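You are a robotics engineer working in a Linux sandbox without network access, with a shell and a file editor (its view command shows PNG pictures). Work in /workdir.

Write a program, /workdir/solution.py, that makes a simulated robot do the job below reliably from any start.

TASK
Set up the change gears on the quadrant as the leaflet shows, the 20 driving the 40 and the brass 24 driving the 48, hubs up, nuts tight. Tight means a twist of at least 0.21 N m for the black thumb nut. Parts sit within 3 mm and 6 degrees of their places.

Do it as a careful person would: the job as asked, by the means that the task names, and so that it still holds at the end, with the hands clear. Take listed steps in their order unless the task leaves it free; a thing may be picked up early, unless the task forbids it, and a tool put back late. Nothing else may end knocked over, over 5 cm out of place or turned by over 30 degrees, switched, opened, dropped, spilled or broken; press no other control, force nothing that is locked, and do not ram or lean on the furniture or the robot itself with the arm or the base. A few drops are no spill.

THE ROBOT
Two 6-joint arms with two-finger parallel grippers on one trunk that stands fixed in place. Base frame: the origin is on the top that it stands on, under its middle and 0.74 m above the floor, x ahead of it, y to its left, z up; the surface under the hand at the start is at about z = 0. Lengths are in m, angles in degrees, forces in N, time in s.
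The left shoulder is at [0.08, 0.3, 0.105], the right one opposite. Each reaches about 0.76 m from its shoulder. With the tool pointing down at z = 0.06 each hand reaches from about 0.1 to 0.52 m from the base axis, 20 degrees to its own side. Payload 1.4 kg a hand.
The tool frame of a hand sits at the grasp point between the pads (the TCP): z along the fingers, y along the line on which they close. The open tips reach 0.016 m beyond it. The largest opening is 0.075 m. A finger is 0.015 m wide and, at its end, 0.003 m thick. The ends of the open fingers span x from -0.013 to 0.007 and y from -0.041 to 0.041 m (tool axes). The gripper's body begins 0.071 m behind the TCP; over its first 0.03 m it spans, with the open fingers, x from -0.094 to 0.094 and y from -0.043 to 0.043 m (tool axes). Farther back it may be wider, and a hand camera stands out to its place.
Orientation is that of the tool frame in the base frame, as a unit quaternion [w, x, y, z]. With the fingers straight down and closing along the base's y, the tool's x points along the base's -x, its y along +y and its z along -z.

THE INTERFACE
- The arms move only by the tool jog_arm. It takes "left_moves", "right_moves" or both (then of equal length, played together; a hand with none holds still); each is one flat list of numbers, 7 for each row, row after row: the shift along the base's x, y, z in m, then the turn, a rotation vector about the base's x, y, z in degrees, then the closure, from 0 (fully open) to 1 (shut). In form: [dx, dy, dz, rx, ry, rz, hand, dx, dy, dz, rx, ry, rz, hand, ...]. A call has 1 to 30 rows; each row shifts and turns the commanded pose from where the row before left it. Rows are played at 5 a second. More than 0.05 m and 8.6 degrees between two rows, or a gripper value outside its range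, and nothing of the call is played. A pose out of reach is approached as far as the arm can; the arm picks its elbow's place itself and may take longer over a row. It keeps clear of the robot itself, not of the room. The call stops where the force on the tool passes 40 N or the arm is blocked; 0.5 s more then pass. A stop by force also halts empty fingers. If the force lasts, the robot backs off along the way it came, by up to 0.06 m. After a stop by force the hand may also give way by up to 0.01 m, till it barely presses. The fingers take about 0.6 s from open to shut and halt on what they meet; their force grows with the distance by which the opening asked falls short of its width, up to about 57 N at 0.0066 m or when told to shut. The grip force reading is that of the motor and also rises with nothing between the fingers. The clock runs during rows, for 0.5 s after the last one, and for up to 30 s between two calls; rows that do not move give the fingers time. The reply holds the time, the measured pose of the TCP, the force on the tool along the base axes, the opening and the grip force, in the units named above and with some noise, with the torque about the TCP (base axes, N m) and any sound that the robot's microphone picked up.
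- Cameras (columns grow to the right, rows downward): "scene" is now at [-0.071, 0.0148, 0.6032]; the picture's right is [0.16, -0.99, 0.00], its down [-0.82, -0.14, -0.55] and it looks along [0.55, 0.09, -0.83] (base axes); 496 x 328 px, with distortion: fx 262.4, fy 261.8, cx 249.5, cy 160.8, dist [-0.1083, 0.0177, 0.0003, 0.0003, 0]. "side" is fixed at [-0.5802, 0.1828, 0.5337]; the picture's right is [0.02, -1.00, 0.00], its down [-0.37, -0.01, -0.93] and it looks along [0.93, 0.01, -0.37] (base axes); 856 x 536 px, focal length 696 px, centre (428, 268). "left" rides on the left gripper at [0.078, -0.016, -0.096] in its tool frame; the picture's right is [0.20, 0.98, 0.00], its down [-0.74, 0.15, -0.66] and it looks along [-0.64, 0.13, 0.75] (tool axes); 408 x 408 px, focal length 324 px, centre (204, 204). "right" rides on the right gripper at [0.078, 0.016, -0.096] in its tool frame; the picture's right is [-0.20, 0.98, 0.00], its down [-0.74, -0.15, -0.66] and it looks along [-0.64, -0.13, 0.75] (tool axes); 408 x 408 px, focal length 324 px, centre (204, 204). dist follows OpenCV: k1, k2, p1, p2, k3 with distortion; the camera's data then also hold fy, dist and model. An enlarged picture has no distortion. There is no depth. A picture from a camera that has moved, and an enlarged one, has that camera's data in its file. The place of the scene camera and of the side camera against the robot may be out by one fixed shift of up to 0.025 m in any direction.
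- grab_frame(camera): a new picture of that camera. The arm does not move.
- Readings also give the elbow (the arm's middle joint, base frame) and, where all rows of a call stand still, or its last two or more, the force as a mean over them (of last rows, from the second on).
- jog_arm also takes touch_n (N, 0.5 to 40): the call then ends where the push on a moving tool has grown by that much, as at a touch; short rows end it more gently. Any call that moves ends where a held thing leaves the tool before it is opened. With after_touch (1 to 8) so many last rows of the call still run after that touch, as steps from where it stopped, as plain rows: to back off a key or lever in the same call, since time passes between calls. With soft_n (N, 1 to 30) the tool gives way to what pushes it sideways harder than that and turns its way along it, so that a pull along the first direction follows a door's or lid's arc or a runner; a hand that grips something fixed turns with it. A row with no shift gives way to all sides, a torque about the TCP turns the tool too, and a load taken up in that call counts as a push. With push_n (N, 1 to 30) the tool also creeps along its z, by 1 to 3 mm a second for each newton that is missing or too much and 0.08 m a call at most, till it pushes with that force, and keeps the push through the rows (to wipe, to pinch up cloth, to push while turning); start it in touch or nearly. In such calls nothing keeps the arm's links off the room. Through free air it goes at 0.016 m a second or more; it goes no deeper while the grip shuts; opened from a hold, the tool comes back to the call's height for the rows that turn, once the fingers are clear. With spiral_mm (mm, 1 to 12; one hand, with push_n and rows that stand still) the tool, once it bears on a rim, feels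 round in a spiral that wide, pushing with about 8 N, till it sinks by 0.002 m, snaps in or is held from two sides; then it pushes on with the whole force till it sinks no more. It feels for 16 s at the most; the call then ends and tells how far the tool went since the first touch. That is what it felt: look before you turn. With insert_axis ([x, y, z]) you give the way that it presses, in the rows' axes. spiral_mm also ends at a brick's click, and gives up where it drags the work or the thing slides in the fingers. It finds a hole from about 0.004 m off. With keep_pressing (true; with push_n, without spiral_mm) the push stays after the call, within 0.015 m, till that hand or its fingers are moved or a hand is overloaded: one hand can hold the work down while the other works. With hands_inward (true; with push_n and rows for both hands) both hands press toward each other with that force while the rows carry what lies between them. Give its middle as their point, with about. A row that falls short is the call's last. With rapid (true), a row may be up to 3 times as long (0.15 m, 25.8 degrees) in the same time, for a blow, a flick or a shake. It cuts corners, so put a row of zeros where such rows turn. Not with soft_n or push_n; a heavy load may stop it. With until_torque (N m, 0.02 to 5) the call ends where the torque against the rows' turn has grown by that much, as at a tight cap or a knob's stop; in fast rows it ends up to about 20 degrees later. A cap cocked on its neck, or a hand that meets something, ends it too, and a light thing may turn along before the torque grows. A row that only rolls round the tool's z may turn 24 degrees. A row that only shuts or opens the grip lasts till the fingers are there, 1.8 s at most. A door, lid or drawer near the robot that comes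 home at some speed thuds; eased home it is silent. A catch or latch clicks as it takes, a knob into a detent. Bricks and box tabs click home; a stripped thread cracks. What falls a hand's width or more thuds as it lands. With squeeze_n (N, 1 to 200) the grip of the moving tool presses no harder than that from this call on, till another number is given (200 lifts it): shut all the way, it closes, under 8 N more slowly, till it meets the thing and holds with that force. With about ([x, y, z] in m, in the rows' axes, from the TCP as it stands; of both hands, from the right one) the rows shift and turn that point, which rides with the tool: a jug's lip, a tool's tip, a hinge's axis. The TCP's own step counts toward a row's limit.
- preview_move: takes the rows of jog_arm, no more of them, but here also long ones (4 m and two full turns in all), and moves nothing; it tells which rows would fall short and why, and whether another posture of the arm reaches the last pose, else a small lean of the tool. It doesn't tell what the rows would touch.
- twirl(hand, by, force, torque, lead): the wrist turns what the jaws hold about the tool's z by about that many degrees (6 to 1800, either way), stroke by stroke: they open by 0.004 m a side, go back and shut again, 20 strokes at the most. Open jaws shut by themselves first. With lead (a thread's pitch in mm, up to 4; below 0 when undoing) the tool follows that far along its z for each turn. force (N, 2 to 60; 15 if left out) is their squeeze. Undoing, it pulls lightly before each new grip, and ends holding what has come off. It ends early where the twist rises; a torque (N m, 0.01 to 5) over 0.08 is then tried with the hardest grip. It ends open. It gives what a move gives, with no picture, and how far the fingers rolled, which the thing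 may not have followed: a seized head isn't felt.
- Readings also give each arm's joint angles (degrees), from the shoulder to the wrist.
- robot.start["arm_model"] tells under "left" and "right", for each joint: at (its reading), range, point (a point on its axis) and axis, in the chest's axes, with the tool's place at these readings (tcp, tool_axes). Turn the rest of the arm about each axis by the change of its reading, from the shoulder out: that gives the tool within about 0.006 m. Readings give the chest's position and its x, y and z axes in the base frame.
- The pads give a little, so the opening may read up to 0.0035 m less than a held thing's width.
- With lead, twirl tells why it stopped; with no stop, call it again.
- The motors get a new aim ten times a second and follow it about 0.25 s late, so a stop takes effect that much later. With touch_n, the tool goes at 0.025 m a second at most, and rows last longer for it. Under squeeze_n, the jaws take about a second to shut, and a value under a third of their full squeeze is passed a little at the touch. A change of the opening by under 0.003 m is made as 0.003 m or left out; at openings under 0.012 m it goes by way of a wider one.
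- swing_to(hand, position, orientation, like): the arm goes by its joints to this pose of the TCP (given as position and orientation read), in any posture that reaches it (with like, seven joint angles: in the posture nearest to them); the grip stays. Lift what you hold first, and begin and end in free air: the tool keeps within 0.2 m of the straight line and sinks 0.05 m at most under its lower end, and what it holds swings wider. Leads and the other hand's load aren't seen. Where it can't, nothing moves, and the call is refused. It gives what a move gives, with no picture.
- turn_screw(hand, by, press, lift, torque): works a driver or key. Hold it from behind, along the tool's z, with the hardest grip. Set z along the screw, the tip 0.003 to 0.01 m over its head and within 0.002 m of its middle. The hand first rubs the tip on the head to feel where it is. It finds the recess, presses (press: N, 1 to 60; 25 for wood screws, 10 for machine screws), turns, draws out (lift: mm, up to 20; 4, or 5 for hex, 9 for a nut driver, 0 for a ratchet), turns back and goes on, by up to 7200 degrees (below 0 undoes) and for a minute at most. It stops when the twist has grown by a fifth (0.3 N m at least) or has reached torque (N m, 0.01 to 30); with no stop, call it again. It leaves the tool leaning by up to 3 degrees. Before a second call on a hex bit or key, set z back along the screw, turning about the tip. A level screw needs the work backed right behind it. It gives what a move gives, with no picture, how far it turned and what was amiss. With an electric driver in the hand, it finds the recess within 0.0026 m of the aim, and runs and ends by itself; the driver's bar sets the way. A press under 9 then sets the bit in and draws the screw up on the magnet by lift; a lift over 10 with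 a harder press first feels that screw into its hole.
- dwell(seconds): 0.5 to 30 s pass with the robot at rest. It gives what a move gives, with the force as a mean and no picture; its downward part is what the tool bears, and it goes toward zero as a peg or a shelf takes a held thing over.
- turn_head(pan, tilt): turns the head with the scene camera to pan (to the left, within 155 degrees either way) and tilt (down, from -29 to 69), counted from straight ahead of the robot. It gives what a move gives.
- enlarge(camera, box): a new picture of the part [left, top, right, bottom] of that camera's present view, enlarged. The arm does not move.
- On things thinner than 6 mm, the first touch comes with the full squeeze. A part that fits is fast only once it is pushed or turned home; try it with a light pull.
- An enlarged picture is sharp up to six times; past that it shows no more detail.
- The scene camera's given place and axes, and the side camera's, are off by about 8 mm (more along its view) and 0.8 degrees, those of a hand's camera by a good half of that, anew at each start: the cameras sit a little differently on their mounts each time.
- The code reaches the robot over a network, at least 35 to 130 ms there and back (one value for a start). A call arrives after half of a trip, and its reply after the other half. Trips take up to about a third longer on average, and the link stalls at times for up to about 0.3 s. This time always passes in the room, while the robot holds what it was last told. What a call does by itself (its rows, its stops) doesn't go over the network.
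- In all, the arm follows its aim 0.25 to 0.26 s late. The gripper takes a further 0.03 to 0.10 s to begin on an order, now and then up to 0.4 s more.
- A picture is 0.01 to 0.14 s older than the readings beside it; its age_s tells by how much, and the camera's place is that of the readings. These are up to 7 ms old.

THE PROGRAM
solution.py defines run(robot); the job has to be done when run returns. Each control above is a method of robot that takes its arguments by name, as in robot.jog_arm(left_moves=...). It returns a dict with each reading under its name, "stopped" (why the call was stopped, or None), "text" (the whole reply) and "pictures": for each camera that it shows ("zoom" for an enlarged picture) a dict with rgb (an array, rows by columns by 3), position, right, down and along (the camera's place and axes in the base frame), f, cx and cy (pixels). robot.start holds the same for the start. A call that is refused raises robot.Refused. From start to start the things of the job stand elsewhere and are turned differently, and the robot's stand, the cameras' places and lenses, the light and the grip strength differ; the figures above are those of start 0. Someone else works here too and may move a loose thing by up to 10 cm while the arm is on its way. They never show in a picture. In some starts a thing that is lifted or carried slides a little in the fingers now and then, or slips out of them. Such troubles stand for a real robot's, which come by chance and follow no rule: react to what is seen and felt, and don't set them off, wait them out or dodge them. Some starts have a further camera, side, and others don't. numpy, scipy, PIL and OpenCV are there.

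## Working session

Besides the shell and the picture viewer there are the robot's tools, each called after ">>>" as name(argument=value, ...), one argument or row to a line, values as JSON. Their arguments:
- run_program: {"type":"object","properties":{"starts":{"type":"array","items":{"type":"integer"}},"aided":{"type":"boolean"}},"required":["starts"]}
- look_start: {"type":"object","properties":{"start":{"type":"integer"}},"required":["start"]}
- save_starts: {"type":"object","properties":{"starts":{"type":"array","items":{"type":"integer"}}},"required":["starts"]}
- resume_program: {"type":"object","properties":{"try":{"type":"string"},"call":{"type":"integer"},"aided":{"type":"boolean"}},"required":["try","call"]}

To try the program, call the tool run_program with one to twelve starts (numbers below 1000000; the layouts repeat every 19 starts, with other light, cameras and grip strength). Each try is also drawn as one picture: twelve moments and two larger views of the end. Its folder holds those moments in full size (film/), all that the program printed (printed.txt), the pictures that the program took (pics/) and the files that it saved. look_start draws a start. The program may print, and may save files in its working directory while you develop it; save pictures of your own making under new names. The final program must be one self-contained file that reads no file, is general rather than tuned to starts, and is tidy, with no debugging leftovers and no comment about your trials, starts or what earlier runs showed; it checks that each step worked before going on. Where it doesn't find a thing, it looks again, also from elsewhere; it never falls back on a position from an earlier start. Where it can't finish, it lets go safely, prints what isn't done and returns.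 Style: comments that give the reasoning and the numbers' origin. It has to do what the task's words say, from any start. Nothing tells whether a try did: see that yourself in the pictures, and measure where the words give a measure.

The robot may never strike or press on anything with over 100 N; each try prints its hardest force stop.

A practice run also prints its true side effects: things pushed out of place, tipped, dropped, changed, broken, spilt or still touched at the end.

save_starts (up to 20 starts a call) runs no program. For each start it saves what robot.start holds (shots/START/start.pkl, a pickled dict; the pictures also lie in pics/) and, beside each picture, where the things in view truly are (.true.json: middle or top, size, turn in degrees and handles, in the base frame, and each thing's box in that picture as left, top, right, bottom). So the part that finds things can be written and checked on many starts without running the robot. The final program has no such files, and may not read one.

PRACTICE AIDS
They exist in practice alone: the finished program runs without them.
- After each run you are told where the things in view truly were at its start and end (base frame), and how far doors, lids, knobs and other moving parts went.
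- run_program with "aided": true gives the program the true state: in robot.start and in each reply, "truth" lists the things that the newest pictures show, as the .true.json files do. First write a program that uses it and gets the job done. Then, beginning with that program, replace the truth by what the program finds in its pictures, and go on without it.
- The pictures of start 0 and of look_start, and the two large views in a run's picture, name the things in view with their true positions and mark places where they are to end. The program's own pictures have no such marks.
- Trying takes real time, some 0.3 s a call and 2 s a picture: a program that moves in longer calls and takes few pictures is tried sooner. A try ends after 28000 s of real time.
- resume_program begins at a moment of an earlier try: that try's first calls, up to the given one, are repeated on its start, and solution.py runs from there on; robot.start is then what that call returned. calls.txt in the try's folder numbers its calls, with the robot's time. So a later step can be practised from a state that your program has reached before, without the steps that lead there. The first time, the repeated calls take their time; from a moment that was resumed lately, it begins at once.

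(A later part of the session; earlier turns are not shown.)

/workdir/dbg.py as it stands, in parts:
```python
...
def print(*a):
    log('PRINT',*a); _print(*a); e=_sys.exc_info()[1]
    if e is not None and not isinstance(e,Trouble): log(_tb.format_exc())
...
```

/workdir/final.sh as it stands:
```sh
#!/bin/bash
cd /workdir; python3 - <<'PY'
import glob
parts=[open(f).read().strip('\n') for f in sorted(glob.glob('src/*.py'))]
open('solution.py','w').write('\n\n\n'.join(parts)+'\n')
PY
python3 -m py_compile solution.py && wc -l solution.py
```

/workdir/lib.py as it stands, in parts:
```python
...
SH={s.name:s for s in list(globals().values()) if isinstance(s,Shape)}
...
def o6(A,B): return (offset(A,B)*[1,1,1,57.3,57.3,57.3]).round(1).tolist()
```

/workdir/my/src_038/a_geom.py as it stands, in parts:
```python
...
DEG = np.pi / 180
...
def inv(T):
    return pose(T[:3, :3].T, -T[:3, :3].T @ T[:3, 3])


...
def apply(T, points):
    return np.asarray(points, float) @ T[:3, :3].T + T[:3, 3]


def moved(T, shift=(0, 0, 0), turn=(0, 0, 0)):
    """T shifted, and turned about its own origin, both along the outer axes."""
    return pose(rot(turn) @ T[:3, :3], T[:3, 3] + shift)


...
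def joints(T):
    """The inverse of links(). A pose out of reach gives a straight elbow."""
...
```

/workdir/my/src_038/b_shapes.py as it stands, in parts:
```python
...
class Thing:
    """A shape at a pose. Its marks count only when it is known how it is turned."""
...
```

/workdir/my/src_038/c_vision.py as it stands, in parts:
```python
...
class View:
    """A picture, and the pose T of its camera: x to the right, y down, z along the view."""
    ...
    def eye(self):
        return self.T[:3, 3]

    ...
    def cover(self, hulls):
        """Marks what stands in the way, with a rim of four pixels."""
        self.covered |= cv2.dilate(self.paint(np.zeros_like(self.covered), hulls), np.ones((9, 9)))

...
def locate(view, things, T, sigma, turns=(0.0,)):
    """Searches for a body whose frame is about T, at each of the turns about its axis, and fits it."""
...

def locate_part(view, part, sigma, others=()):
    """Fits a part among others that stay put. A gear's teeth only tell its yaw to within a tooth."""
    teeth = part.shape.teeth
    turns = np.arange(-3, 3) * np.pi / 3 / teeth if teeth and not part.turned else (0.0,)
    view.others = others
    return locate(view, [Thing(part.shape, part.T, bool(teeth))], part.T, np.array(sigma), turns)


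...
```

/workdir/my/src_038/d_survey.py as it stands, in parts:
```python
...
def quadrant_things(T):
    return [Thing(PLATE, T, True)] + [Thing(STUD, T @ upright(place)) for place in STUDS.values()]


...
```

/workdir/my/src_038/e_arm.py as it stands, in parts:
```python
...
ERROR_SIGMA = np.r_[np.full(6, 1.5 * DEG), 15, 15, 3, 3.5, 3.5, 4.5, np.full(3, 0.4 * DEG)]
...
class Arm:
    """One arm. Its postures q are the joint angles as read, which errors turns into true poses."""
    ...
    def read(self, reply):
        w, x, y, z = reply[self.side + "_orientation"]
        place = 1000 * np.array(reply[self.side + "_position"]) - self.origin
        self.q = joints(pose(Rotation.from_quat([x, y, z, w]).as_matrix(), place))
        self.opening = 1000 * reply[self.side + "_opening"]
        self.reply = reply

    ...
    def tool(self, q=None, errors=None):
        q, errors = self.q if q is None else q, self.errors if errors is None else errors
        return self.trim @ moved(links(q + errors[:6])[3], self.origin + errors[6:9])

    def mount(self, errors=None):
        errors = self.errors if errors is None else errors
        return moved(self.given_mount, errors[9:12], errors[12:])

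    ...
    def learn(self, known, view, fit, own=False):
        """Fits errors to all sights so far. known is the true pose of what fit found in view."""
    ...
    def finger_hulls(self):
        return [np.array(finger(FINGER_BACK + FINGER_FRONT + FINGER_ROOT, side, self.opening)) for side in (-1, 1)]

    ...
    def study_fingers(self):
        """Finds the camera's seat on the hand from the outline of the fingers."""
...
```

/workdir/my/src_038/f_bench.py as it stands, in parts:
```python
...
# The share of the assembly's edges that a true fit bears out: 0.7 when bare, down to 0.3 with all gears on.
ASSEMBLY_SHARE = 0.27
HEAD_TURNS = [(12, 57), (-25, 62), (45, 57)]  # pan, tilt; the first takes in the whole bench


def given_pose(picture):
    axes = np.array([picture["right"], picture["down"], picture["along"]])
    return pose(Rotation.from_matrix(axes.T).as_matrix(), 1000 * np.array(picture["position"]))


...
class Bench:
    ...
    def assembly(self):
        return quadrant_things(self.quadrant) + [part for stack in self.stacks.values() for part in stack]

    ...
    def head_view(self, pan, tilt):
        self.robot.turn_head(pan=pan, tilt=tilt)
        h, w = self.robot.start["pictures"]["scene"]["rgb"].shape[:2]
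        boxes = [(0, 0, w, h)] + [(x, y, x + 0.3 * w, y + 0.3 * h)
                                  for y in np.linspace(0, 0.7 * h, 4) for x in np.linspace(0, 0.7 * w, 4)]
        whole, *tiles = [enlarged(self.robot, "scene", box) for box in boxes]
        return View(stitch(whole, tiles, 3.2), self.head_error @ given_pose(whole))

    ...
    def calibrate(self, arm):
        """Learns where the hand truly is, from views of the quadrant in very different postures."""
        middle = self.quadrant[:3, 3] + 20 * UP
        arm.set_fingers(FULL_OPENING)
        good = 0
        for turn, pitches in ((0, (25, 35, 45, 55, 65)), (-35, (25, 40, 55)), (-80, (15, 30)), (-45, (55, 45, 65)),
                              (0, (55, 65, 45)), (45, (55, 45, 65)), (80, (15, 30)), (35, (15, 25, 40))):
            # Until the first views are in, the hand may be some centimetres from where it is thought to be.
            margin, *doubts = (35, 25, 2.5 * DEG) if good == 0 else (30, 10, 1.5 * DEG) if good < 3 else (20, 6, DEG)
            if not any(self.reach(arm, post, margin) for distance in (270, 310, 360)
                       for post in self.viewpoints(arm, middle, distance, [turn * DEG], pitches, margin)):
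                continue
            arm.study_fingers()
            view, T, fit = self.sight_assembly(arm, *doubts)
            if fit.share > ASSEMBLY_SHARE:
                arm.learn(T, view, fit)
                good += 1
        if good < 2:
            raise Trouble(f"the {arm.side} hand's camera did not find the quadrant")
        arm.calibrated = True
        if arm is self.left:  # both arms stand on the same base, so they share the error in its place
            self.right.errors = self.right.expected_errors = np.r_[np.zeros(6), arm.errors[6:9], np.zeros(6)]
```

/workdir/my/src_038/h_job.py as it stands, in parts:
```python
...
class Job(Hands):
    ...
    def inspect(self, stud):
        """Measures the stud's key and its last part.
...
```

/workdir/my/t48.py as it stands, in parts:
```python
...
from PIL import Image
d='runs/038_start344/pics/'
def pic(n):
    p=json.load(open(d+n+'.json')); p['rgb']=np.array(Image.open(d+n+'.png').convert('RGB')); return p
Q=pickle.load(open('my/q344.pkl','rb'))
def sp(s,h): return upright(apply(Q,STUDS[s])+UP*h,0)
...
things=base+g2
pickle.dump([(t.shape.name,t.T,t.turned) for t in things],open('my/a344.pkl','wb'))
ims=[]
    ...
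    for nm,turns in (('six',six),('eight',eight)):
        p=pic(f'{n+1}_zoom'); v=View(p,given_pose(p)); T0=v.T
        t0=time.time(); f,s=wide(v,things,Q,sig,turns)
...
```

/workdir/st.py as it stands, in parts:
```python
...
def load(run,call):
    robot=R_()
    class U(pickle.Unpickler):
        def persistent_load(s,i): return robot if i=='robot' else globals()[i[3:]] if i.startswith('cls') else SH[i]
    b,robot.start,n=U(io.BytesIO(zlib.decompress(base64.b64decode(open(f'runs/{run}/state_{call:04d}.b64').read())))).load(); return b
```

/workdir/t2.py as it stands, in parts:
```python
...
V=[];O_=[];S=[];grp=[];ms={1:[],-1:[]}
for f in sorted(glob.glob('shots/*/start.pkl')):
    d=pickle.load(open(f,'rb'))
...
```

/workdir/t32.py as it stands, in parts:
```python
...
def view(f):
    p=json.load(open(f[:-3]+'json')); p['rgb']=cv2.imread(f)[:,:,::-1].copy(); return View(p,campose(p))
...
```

View /workdir/my/c344b.png

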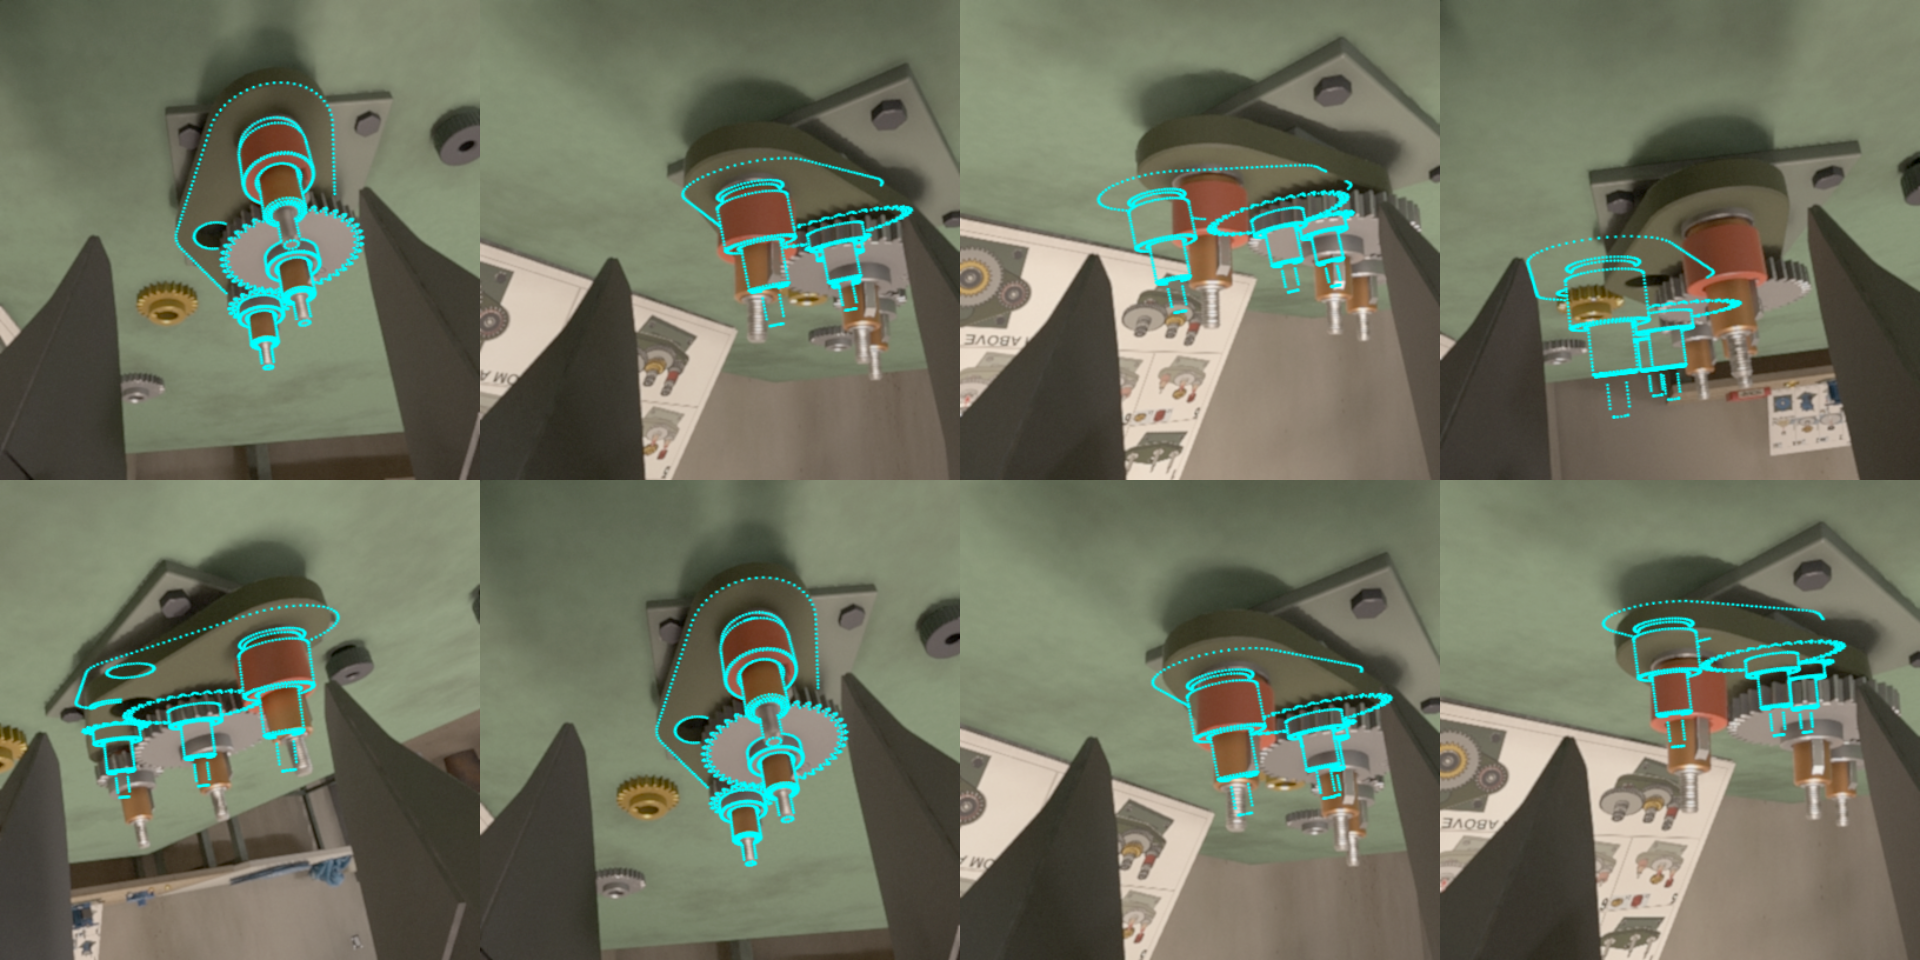

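```bash
cd /workdir; python3 - <<'E'
from ed import sub
import inspect; print(inspect.getsource(sub))
E
python3 - <<'E'
import re
p='/workdir/src/c_vision.py'; s=open(p).read()
s=s.replace('''def locate_part(view, part, sigma, others=()):''','''def locate_widely(view, things, T, sigma):
    """Like locate, for a camera that may also be turned by 10 degrees. Corrects the view by what it finds."""
    given, trials = view.T, []
    for turn in 5 * DEG * np.vstack([np.eye(3), -np.eye(3)]):
        view.T = moved(given, np.zeros(3), turn)
        fit = locate(view, things, T, sigma)
        trials.append((fit.share, T @ inv(fit.T) @ view.T))
    # A fit that is nearly right gains much from a second search, a wrong one little.
    view.T = max(trials, key=lambda pair: pair[0])[1]
    return locate(view, things, T, sigma / 2)


def locate_part(view, part, sigma, others=()):''')
open(p,'w').write(s)
p='/workdir/src/f_bench.py'; s=open(p).read()
s=s.replace('''            if fit.share > ASSEMBLY_SHARE:
                arm.learn(T, view, fit)
                good += 1
''','''            found = fit.share > ASSEMBLY_SHARE
            if not found and good == 0:  # the errors of the joints may all add up the same way
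                fit = locate_widely(view, self.assembly(), T, np.repeat(doubts, 3))
                found = fit.share > WIDE_SHARE
            if found:
                arm.learn(T, view, fit)
                good += 1
''')
s=s.replace('''ASSEMBLY_SHARE = 0.27
''','''ASSEMBLY_SHARE = 0.27
WIDE_SHARE = 0.33  # the best of many wrong fits comes to 0.3
''')
open(p,'w').write(s)
E
diff -r src my/src_038
cat > my/t49.py <<'E'
import sys; sys.path.insert(0,'/workdir')
from lib import *
from PIL import Image
d='runs/038_start344/pics/'
def pic(n):
    p=json.load(open(d+n+'.json')); p['rgb']=np.array(Image.open(d+n+'.png').convert('RGB')); return p
Q=pickle.load(open('my/q344.pkl','rb'))
things=[Thing(SH[a],b,c) if a in SH else None for a,b,c in pickle.load(open('my/a344.pkl','rb'))]
things=quadrant_things(Q)+things[len(quadrant_things(Q)):]
N=[int(f.split('_')[0]) for f in os.listdir(d) if f.endswith('_right.png')]; N=sorted(N)[1:56]
class Rb: start=pickle.load(open(sorted(glob.glob('shots/*/start.pkl'))[0],'rb'))
for k in map(int,sys.argv[1:]):
    arm=Arm(Rb,'right'); good=0
    for n in N[5*k:5*k+5]:
        p=pic(f'{n+1}_zoom')
        arm.q=joints(moved(given_pose(p)@inv(arm.given_mount),-arm.origin)); arm.opening=75
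        w=pic(f'{n}_right'); Rb.grab_frame=staticmethod(lambda camera:{'pictures':{'right':w}}); arm.study_fingers()
        v=View(p,arm.tool()@arm.mount()); v.cover([apply(arm.tool(),h) for h in arm.finger_hulls()]); T0=v.T
        doubts=(25,2.5*DEG) if good==0 else (10,1.5*DEG) if good<3 else (6,DEG)
        fit=locate(v,things,Q,np.repeat(doubts,3)); s=[round(float(fit.share),2)]
        found=fit.share>ASSEMBLY_SHARE
        if not found and good==0:
            fit=locate_widely(v,things,Q,np.repeat(doubts,3)); found=fit.share>WIDE_SHARE; s.append(round(float(fit.share),2))
        print(k,n,s,found,o6(T0,Q@inv(fit.T)@v.T),flush=True)
        if found: arm.learn(Q,v,fit); good+=1
    print('  errors',(arm.errors/ERROR_SIGMA).round(1))
E
export OMP_NUM_THREADS=1; python3 my/t49.py 0 1 2 3 4 > my/o1.txt 2>&1 & python3 my/t49.py 5 6 7 8 9 10 > my/o2.txt 2>&1; wait; cat my/o1.txt my/o2.txt
```

```text
def sub(p,*pairs):
    s=open(p).read()
    for a,b in pairs:
        assert s.count(a)==1,(p,a,s.count(a))
        s=s.replace(a,b)
    open(p,'w').write(s)

diff -r src/c_vision.py my/src_038/c_vision.py
222,233d221
< def locate_widely(view, things, T, sigma):
<     """Like locate, for a camera that may also be turned by 10 degrees. Corrects the view by what it finds."""
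<     given, trials = view.T, []
<     for turn in 5 * DEG * np.vstack([np.eye(3), -np.eye(3)]):
<         view.T = moved(given, np.zeros(3), turn)
<         fit = locate(view, things, T, sigma)
<         trials.append((fit.share, T @ inv(fit.T) @ view.T))
<     # A fit that is nearly right gains much from a second search, a wrong one little.
<     view.T = max(trials, key=lambda pair: pair[0])[1]
<     return locate(view, things, T, sigma / 2)
< 
< 
diff -r src/f_bench.py my/src_038/f_bench.py
9d8
< WIDE_SHARE = 0.33  # the best of many wrong fits comes to 0.3
229,233c228
<             found = fit.share > ASSEMBLY_SHARE
<             if not found and good == 0:  # the errors of the joints may all add up the same way
<                 fit = locate_widely(view, self.assembly(), T, np.repeat(doubts, 3))
<                 found = fit.share > WIDE_SHARE
<             if found:
---
>             if fit.share > ASSEMBLY_SHARE:
0 617 [0.25, 0.41] True [28.1, -25.3, -1.2, -6.0, 5.0, 0.6]
0 621 [0.37] True [2.6, -0.5, 1.1, 0.5, 0.5, 0.5]
0 625 [0.37] True [1.6, 0.4, 2.0, 0.1, 0.6, -0.1]
0 631 [0.35] True [-0.0, 2.4, 0.6, -0.1, 0.3, 0.0]
0 635 [0.36] True [-2.6, 2.0, 2.2, -0.4, -0.5, -0.2]
  errors [-0.2  0.3  0.6  4.  -0.9 -0.5  2.5 -0.6 -0.5 -1.6 -1.3 -0.6  0.1  1.6
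  0.6]
1 658 [0.17, 0.4] True [28.9, -26.0, -0.4, -6.0, 5.0, 0.6]
1 662 [0.37] True [1.5, 0.0, -0.1, 0.3, 0.4, 0.4]
1 666 [0.32] True [0.9, -0.5, -2.7, 0.3, -0.7, 0.2]
1 671 [0.36] True [0.2, 3.1, 2.5, -0.3, 0.0, 0.2]
1 675 [0.38] True [-2.0, 1.9, 3.2, -0.2, -0.3, -0.0]
  errors [-0.1  0.4  0.7  3.9 -0.8 -0.5  2.6 -0.6 -0.  -1.5 -1.4 -0.5  0.   1.1
  0.5]
2 698 [0.24, 0.4] True [28.7, -25.6, -0.2, -6.1, 5.0, 0.6]
2 702 [0.37] True [1.4, 0.1, -0.8, 0.4, 0.3, 0.4]
2 706 [0.39] True [0.6, -0.1, 1.7, 0.3, 0.5, 0.0]
2 712 [0.36] True [0.1, 2.2, 0.7, -0.1, 0.3, 0.2]
2 716 [0.35] True [-1.4, 1.1, 4.3, -0.6, -0.3, 0.1]
  errors [-0.2  0.3  0.9  3.7 -0.9 -0.5  2.5 -0.6  0.  -1.6 -1.3 -0.6  0.   1.5
  0.6]
3 739 [0.24, 0.41] True [28.6, -25.8, -0.4, -6.1, 5.0, 0.5]
3 743 [0.37] True [1.3, -0.3, -0.2, 0.4, 0.5, 0.4]
3 747 [0.38] True [1.2, -0.3, 0.6, 0.2, 0.2, 0.1]
3 752 [0.36] True [-0.4, 3.3, 0.9, -0.2, 0.2, 0.1]
3 756 [0.38] True [-2.0, 2.3, 3.0, -0.4, -0.1, 0.0]
  errors [-0.3  0.2  0.9  3.8 -0.9 -0.6  2.5 -0.6 -0.2 -1.6 -1.3 -0.5  0.1  1.3
  0.6]
4 779 [0.23, 0.4] True [28.3, -25.5, -0.4, -6.1, 4.9, 0.6]
4 783 [0.38] True [1.5, 0.1, -0.3, 0.3, 0.5, 0.2]
4 787 [0.36] True [0.7, -0.4, 1.6, 0.4, 0.4, 0.0]
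4 792 [0.36] True [0.7, 2.9, 0.9, -0.1, 0.3, 0.2]
4 796 [0.36] True [0.0, 1.4, 4.4, -0.6, -0.1, 0.3]
  errors [-0.2  0.3  0.9  3.8 -0.9 -0.5  2.6 -0.6 -0.1 -1.6 -1.3 -0.6  0.1  1.5
  0.7]
5 819 [0.23, 0.4] True [28.8, -25.4, -0.1, -6.1, 4.9, 0.6]
5 823 [0.38] True [1.7, -0.7, 0.6, 0.6, 0.8, 0.3]
5 827 [0.39] True [0.8, -0.4, 0.4, 0.2, 0.1, 0.1]
5 832 [0.35] True [-0.2, 3.3, 0.7, -0.2, 0.2, 0.0]
5 837 [0.38] True [-1.9, 2.0, 2.8, -0.5, -0.3, -0.1]
  errors [-0.2  0.2  1.   3.7 -1.  -0.5  2.6 -0.6 -0.1 -1.7 -1.3 -0.6  0.1  1.8
  0.7]
6 859 [0.2, 0.41] True [28.5, -25.6, -0.3, -6.1, 5.0, 0.5]
6 863 [0.37] True [2.1, -1.0, 0.8, 0.6, 0.8, 0.5]
6 867 [0.37] True [0.2, 2.1, 4.6, 0.2, 1.2, -0.5]
6 873 [0.37] True [-0.0, 3.1, 0.2, -0.2, 0.3, 0.2]
6 877 [0.38] True [-0.6, 1.6, 2.4, -0.5, -0.1, 0.0]
  errors [-0.3  0.3  0.8  3.8 -1.  -0.6  2.5 -0.6  0.  -1.7 -1.3 -0.6  0.1  1.8
  0.7]
7 899 [0.23, 0.4] True [28.8, -25.6, -0.3, -6.1, 5.0, 0.6]
7 903 [0.36] True [0.8, 0.8, 1.2, 0.5, 0.8, -0.1]
7 907 [0.35] True [-1.8, 4.0, 5.9, -0.0, 1.2, -1.0]
7 913 [0.36] True [1.1, 2.6, 0.1, -0.1, 0.3, 0.4]
7 917 [0.34] True [-0.7, 2.0, 3.9, -0.8, -0.3, 0.3]
  errors [-0.5  0.3  1.   3.6 -1.  -0.8  2.3 -0.5  0.1 -1.7 -1.3 -0.6  0.2  1.9
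  0.7]
8 939 [0.21, 0.4] True [29.0, -25.5, -0.2, -6.1, 5.0, 0.6]
8 943 [0.37] True [1.3, -0.7, 0.3, 0.5, 0.6, 0.3]
8 948 [0.28] True [-4.9, 6.3, 4.6, -0.3, 0.6, -1.6]
8 953 [0.37] True [0.7, 3.2, 0.2, -0.2, 0.3, 0.2]
8 957 [0.37] True [-1.6, 2.1, 3.4, -0.6, -0.2, -0.0]
  errors [-0.4  0.3  0.9  3.7 -0.9 -0.7  2.4 -0.5  0.1 -1.6 -1.3 -0.6  0.1  1.7
  0.7]
9 979 [0.24, 0.4] True [28.7, -25.7, 0.1, -6.0, 5.0, 0.7]
9 983 [0.38] True [1.8, -0.6, -0.3, 0.4, 0.5, 0.4]
9 988 [0.38] True [0.6, 0.9, 1.0, 0.2, 0.3, -0.3]
9 993 [0.37] True [0.2, 3.9, 0.2, -0.1, 0.2, 0.0]
9 997 [0.37] True [-2.0, 2.4, 3.1, -0.6, -0.3, -0.1]
  errors [-0.3  0.3  0.8  3.8 -0.9 -0.6  2.5 -0.6 -0.3 -1.6 -1.3 -0.6  0.1  1.6
  0.7]
10 1019 [0.24, 0.41] True [28.8, -25.7, 0.1, -6.1, 5.0, 0.6]
10 1023 [0.36] True [1.3, -0.2, 0.6, 0.6, 0.6, 0.4]
10 1027 [0.37] True [0.2, 0.5, 1.7, 0.1, 0.4, -0.1]
10 1033 [0.36] True [-0.2, 2.6, -0.7, -0.1, 0.1, 0.2]
10 1037 [0.39] True [-0.7, 1.8, 2.5, -0.5, -0.2, 0.1]
  errors [-0.2  0.2  0.8  3.9 -1.  -0.5  2.5 -0.6 -0.4 -1.7 -1.3 -0.6  0.1  1.8
  0.7]
```

```bash
cd /workdir; ./final.sh; diff solution.py my/solution_038.py | wc -l; grep -nE "open\(|pickle|import os|glob|truth|aided|dbg|DEBUG" solution.py; grep -niE "#.*(trial|earlier run|practice|start [0-9]|layout|tries)" solution.py; awk 'length>120' solution.py | wc -l; python3 -m pyflakes solution.py 2>&1 | head; sed -n 1,40p solution.py; sed -n '/def calibrate/,/^    def /p' solution.py; cp -r src my/src_039; cp solution.py my/solution_039.py
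```

```text
2430 solution.py
23
0
python3.13: No module named pyflakes
"""Sets up the change gears on the quadrant, as the leaflet shows.

The head's camera finds the quadrant and the loose parts. The arms' readings are off by several
degrees, so the camera on the hand measures each part just before it is gripped, again when it is
in the fingers, and the stud just before the part goes on. All of that is done by fitting the
things' known edges to enlarged pictures. The left hand does the assembling; the right one only
passes over what lies on its side. After each step the stud is inspected. If a step has not
worked, the hands are freed, missing parts are searched for, and the step is tried afresh.
"""

import itertools

import cv2
import numpy as np
from scipy import ndimage
from scipy.optimize import least_squares
from scipy.spatial import cKDTree
from scipy.spatial.transform import Rotation

DEG = np.pi / 180
UP = np.array([0.0, 0.0, 1.0])


class Trouble(Exception):
    """A step did not work and has to be tried afresh."""


# ---------------------------------------------------------------------------
# Poses: 4 x 4 matrices, lengths in mm, angles in radians
# ---------------------------------------------------------------------------

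def rot(vector):
    return cv2.Rodrigues(np.array(vector, float))[0]


def rot_log(R):
    return Rotation.from_matrix(R).as_rotvec()


def pose(R=np.eye(3), p=(0, 0, 0)):
    def calibrate(self, arm):
        """Learns where the hand truly is, from views of the quadrant in very different postures."""
        middle = self.quadrant[:3, 3] + 20 * UP
        arm.set_fingers(FULL_OPENING)
        good = 0
        for turn, pitches in ((0, (25, 35, 45, 55, 65)), (-35, (25, 40, 55)), (-80, (15, 30)), (-45, (55, 45, 65)),
                              (0, (55, 65, 45)), (45, (55, 45, 65)), (80, (15, 30)), (35, (15, 25, 40))):
            # Until the first views are in, the hand may be some centimetres from where it is thought to be.
            margin, *doubts = (35, 25, 2.5 * DEG) if good == 0 else (30, 10, 1.5 * DEG) if good < 3 else (20, 6, DEG)
            if not any(self.reach(arm, post, margin) for distance in (270, 310, 360)
                       for post in self.viewpoints(arm, middle, distance, [turn * DEG], pitches, margin)):
                continue
            arm.study_fingers()
            view, T, fit = self.sight_assembly(arm, *doubts)
            found = fit.share > ASSEMBLY_SHARE
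            if not found and good == 0:  # the errors of the joints may all add up the same way
                fit = locate_widely(view, self.assembly(), T, np.repeat(doubts, 3))
                found = fit.share > WIDE_SHARE
            if found:
                arm.learn(T, view, fit)
                good += 1
        if good < 2:
            raise Trouble(f"the {arm.side} hand's camera did not find the quadrant")
        arm.calibrated = True
        if arm is self.left:  # both arms stand on the same base, so they share the error in its place
            self.right.errors = self.right.expected_errors = np.r_[np.zeros(6), arm.errors[6:9], np.zeros(6)]


# ---------------------------------------------------------------------------
# Picking parts up and putting them down
# ---------------------------------------------------------------------------

LIFT = 62.0  # takes a part and the fingers above all loose parts
HOVER = STUD_TOP + 12
RIM_OPENING = 30.0  # takes the upper finger over a gear that lies on its hub
ROBOT_FRONT = 200.0  # at a smaller x, the robot's guard against meeting itself stops some hand poses
# The far parts can only be reached with a hand that leans away, those by the arm's foot with one that leans back.
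GRASP_PITCHES = np.radians([8, 16, 25, 35, 44, 50, -16, -25, -35])
# A flatter hand reaches up to 80 mm farther still, but has to roll to keep its camera off the table: pitch, roll.
FLAT_HANDS = np.radians([(56, 0), (62, 15), (62, 30), (65, 45), (68, 45), (70, 55), (74, 60)])


def grasp_pose(part, yaw, pitch):
    """The more the hand leans, the nearer the part's axis comes to the lowest corner of the tips."""
    R, middle = hand_axes(yaw, pitch), -2.5 if part.shape is NUT else -1
    x = np.interp(pitch / DEG, [-45, -8, 8, 45], [TIP_BACK, middle, middle, TIP_X])
    height = part.shape.grip_z + ((TIP_X if pitch > 0 else TIP_BACK) - x) * np.sin(pitch)
    return spun(part.T, 0) @ pose(R, UP * height - R @ (x, 0, TIP_Z))


def side_grasp_pose(part, yaw, pitch):
    """For a toppled part: its waist 5 mm behind the tips, if that keeps them above what it lies on."""
    R = hand_axes(yaw, pitch)
    waist = part.middle if askew(part, pose(R)) else apply(part.T, UP * part.shape.waist[1])
    T = pose(R, waist - R @ (0, 0, TIP_Z - 5))
    return above(T, max(0, part.bottom + 2 - apply(T, FINGER_BACK + FINGER_FRONT)[:, 2].min()))


def askew(part, T):
    """Whether the pads would not lie flat on the part. Such a grasp is only good for getting it to a better place."""
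    return bool(abs(T[:3, 1] @ part.T[:3, 2]) > 0.1)


def opening_for(part, T):
    """Leaves 7 mm on either side of the part; but from that wide, the tips would get down beside the 20's teeth."""
    room = 4 if part.shape is GEAR_20 and not part.fallen else 7
    return 2 * room + (np.ptp(np.vstack(part.hulls()) @ T[:3, 1]) if askew(part, T) else part.width)


def lean(grip):
    """The pitch of a hand that holds a part like grip, when the part is upright."""
    return np.arctan2(-grip[0, 2], -grip[2, 2])


def held_by_rim(held):
    """Whether it is a large gear with its faces on the pads."""
    return held.shape.radius > 30 and abs(held.T[1, 2]) > 0.99


def above(T, height):
    return moved(T, UP * height)


def hook_pose(part, yaw, pitch):
    """The shut tips 4 mm deep in the part's bore, with the hand rolled so that its camera is off the table."""
    R = hand_axes(yaw, pitch, 100 * DEG)
    return pose(R, part.top - 4 * UP - R @ (0, 0, TIP_Z - 2))


def rim_poses(part, yaw, pitch, roll):
    """For a gear on its hub: one finger above the other, 20 mm short of the rim, and with the lower one under it."""
    R, ahead = hand_axes(yaw, pitch, roll), rot(yaw * UP)[:, 0]
    # The teeth are 9 mm above the table, so the finger goes in until its face has risen by 6 mm from its 3 mm tip.
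    tip = part.middle * (1, 1, 0) + 3 * UP + (6 * np.tan(pitch) - part.shape.radius) * ahead
    T = pose(R, tip + R @ (0, np.sign(R[2, 1]) * RIM_OPENING / 2, -TIP_Z))
    return moved(T, -20 * ahead), T


def drawn_back(T, height):
    """Above T, and back along the fingers so far that the camera has the whole part in view."""
    return moved(T, height * (UP - 0.6 * T[:3, 2] * (1, 1, 0) / -T[2, 2]))


def lifted(T, height):
    """Straight above T; but a hand that is stretched out, or reaches in under the shoulder, has to draw back."""
    stretched, tucked_in = T[2, 2] > -np.cos(40 * DEG), T[2, 0] > np.sin(12 * DEG) and T[0, 3] < ROBOT_FRONT
    return drawn_back(T, height) if stretched or tucked_in else above(T, height)


class Hands(Bench):

    def __init__(self, robot):
```

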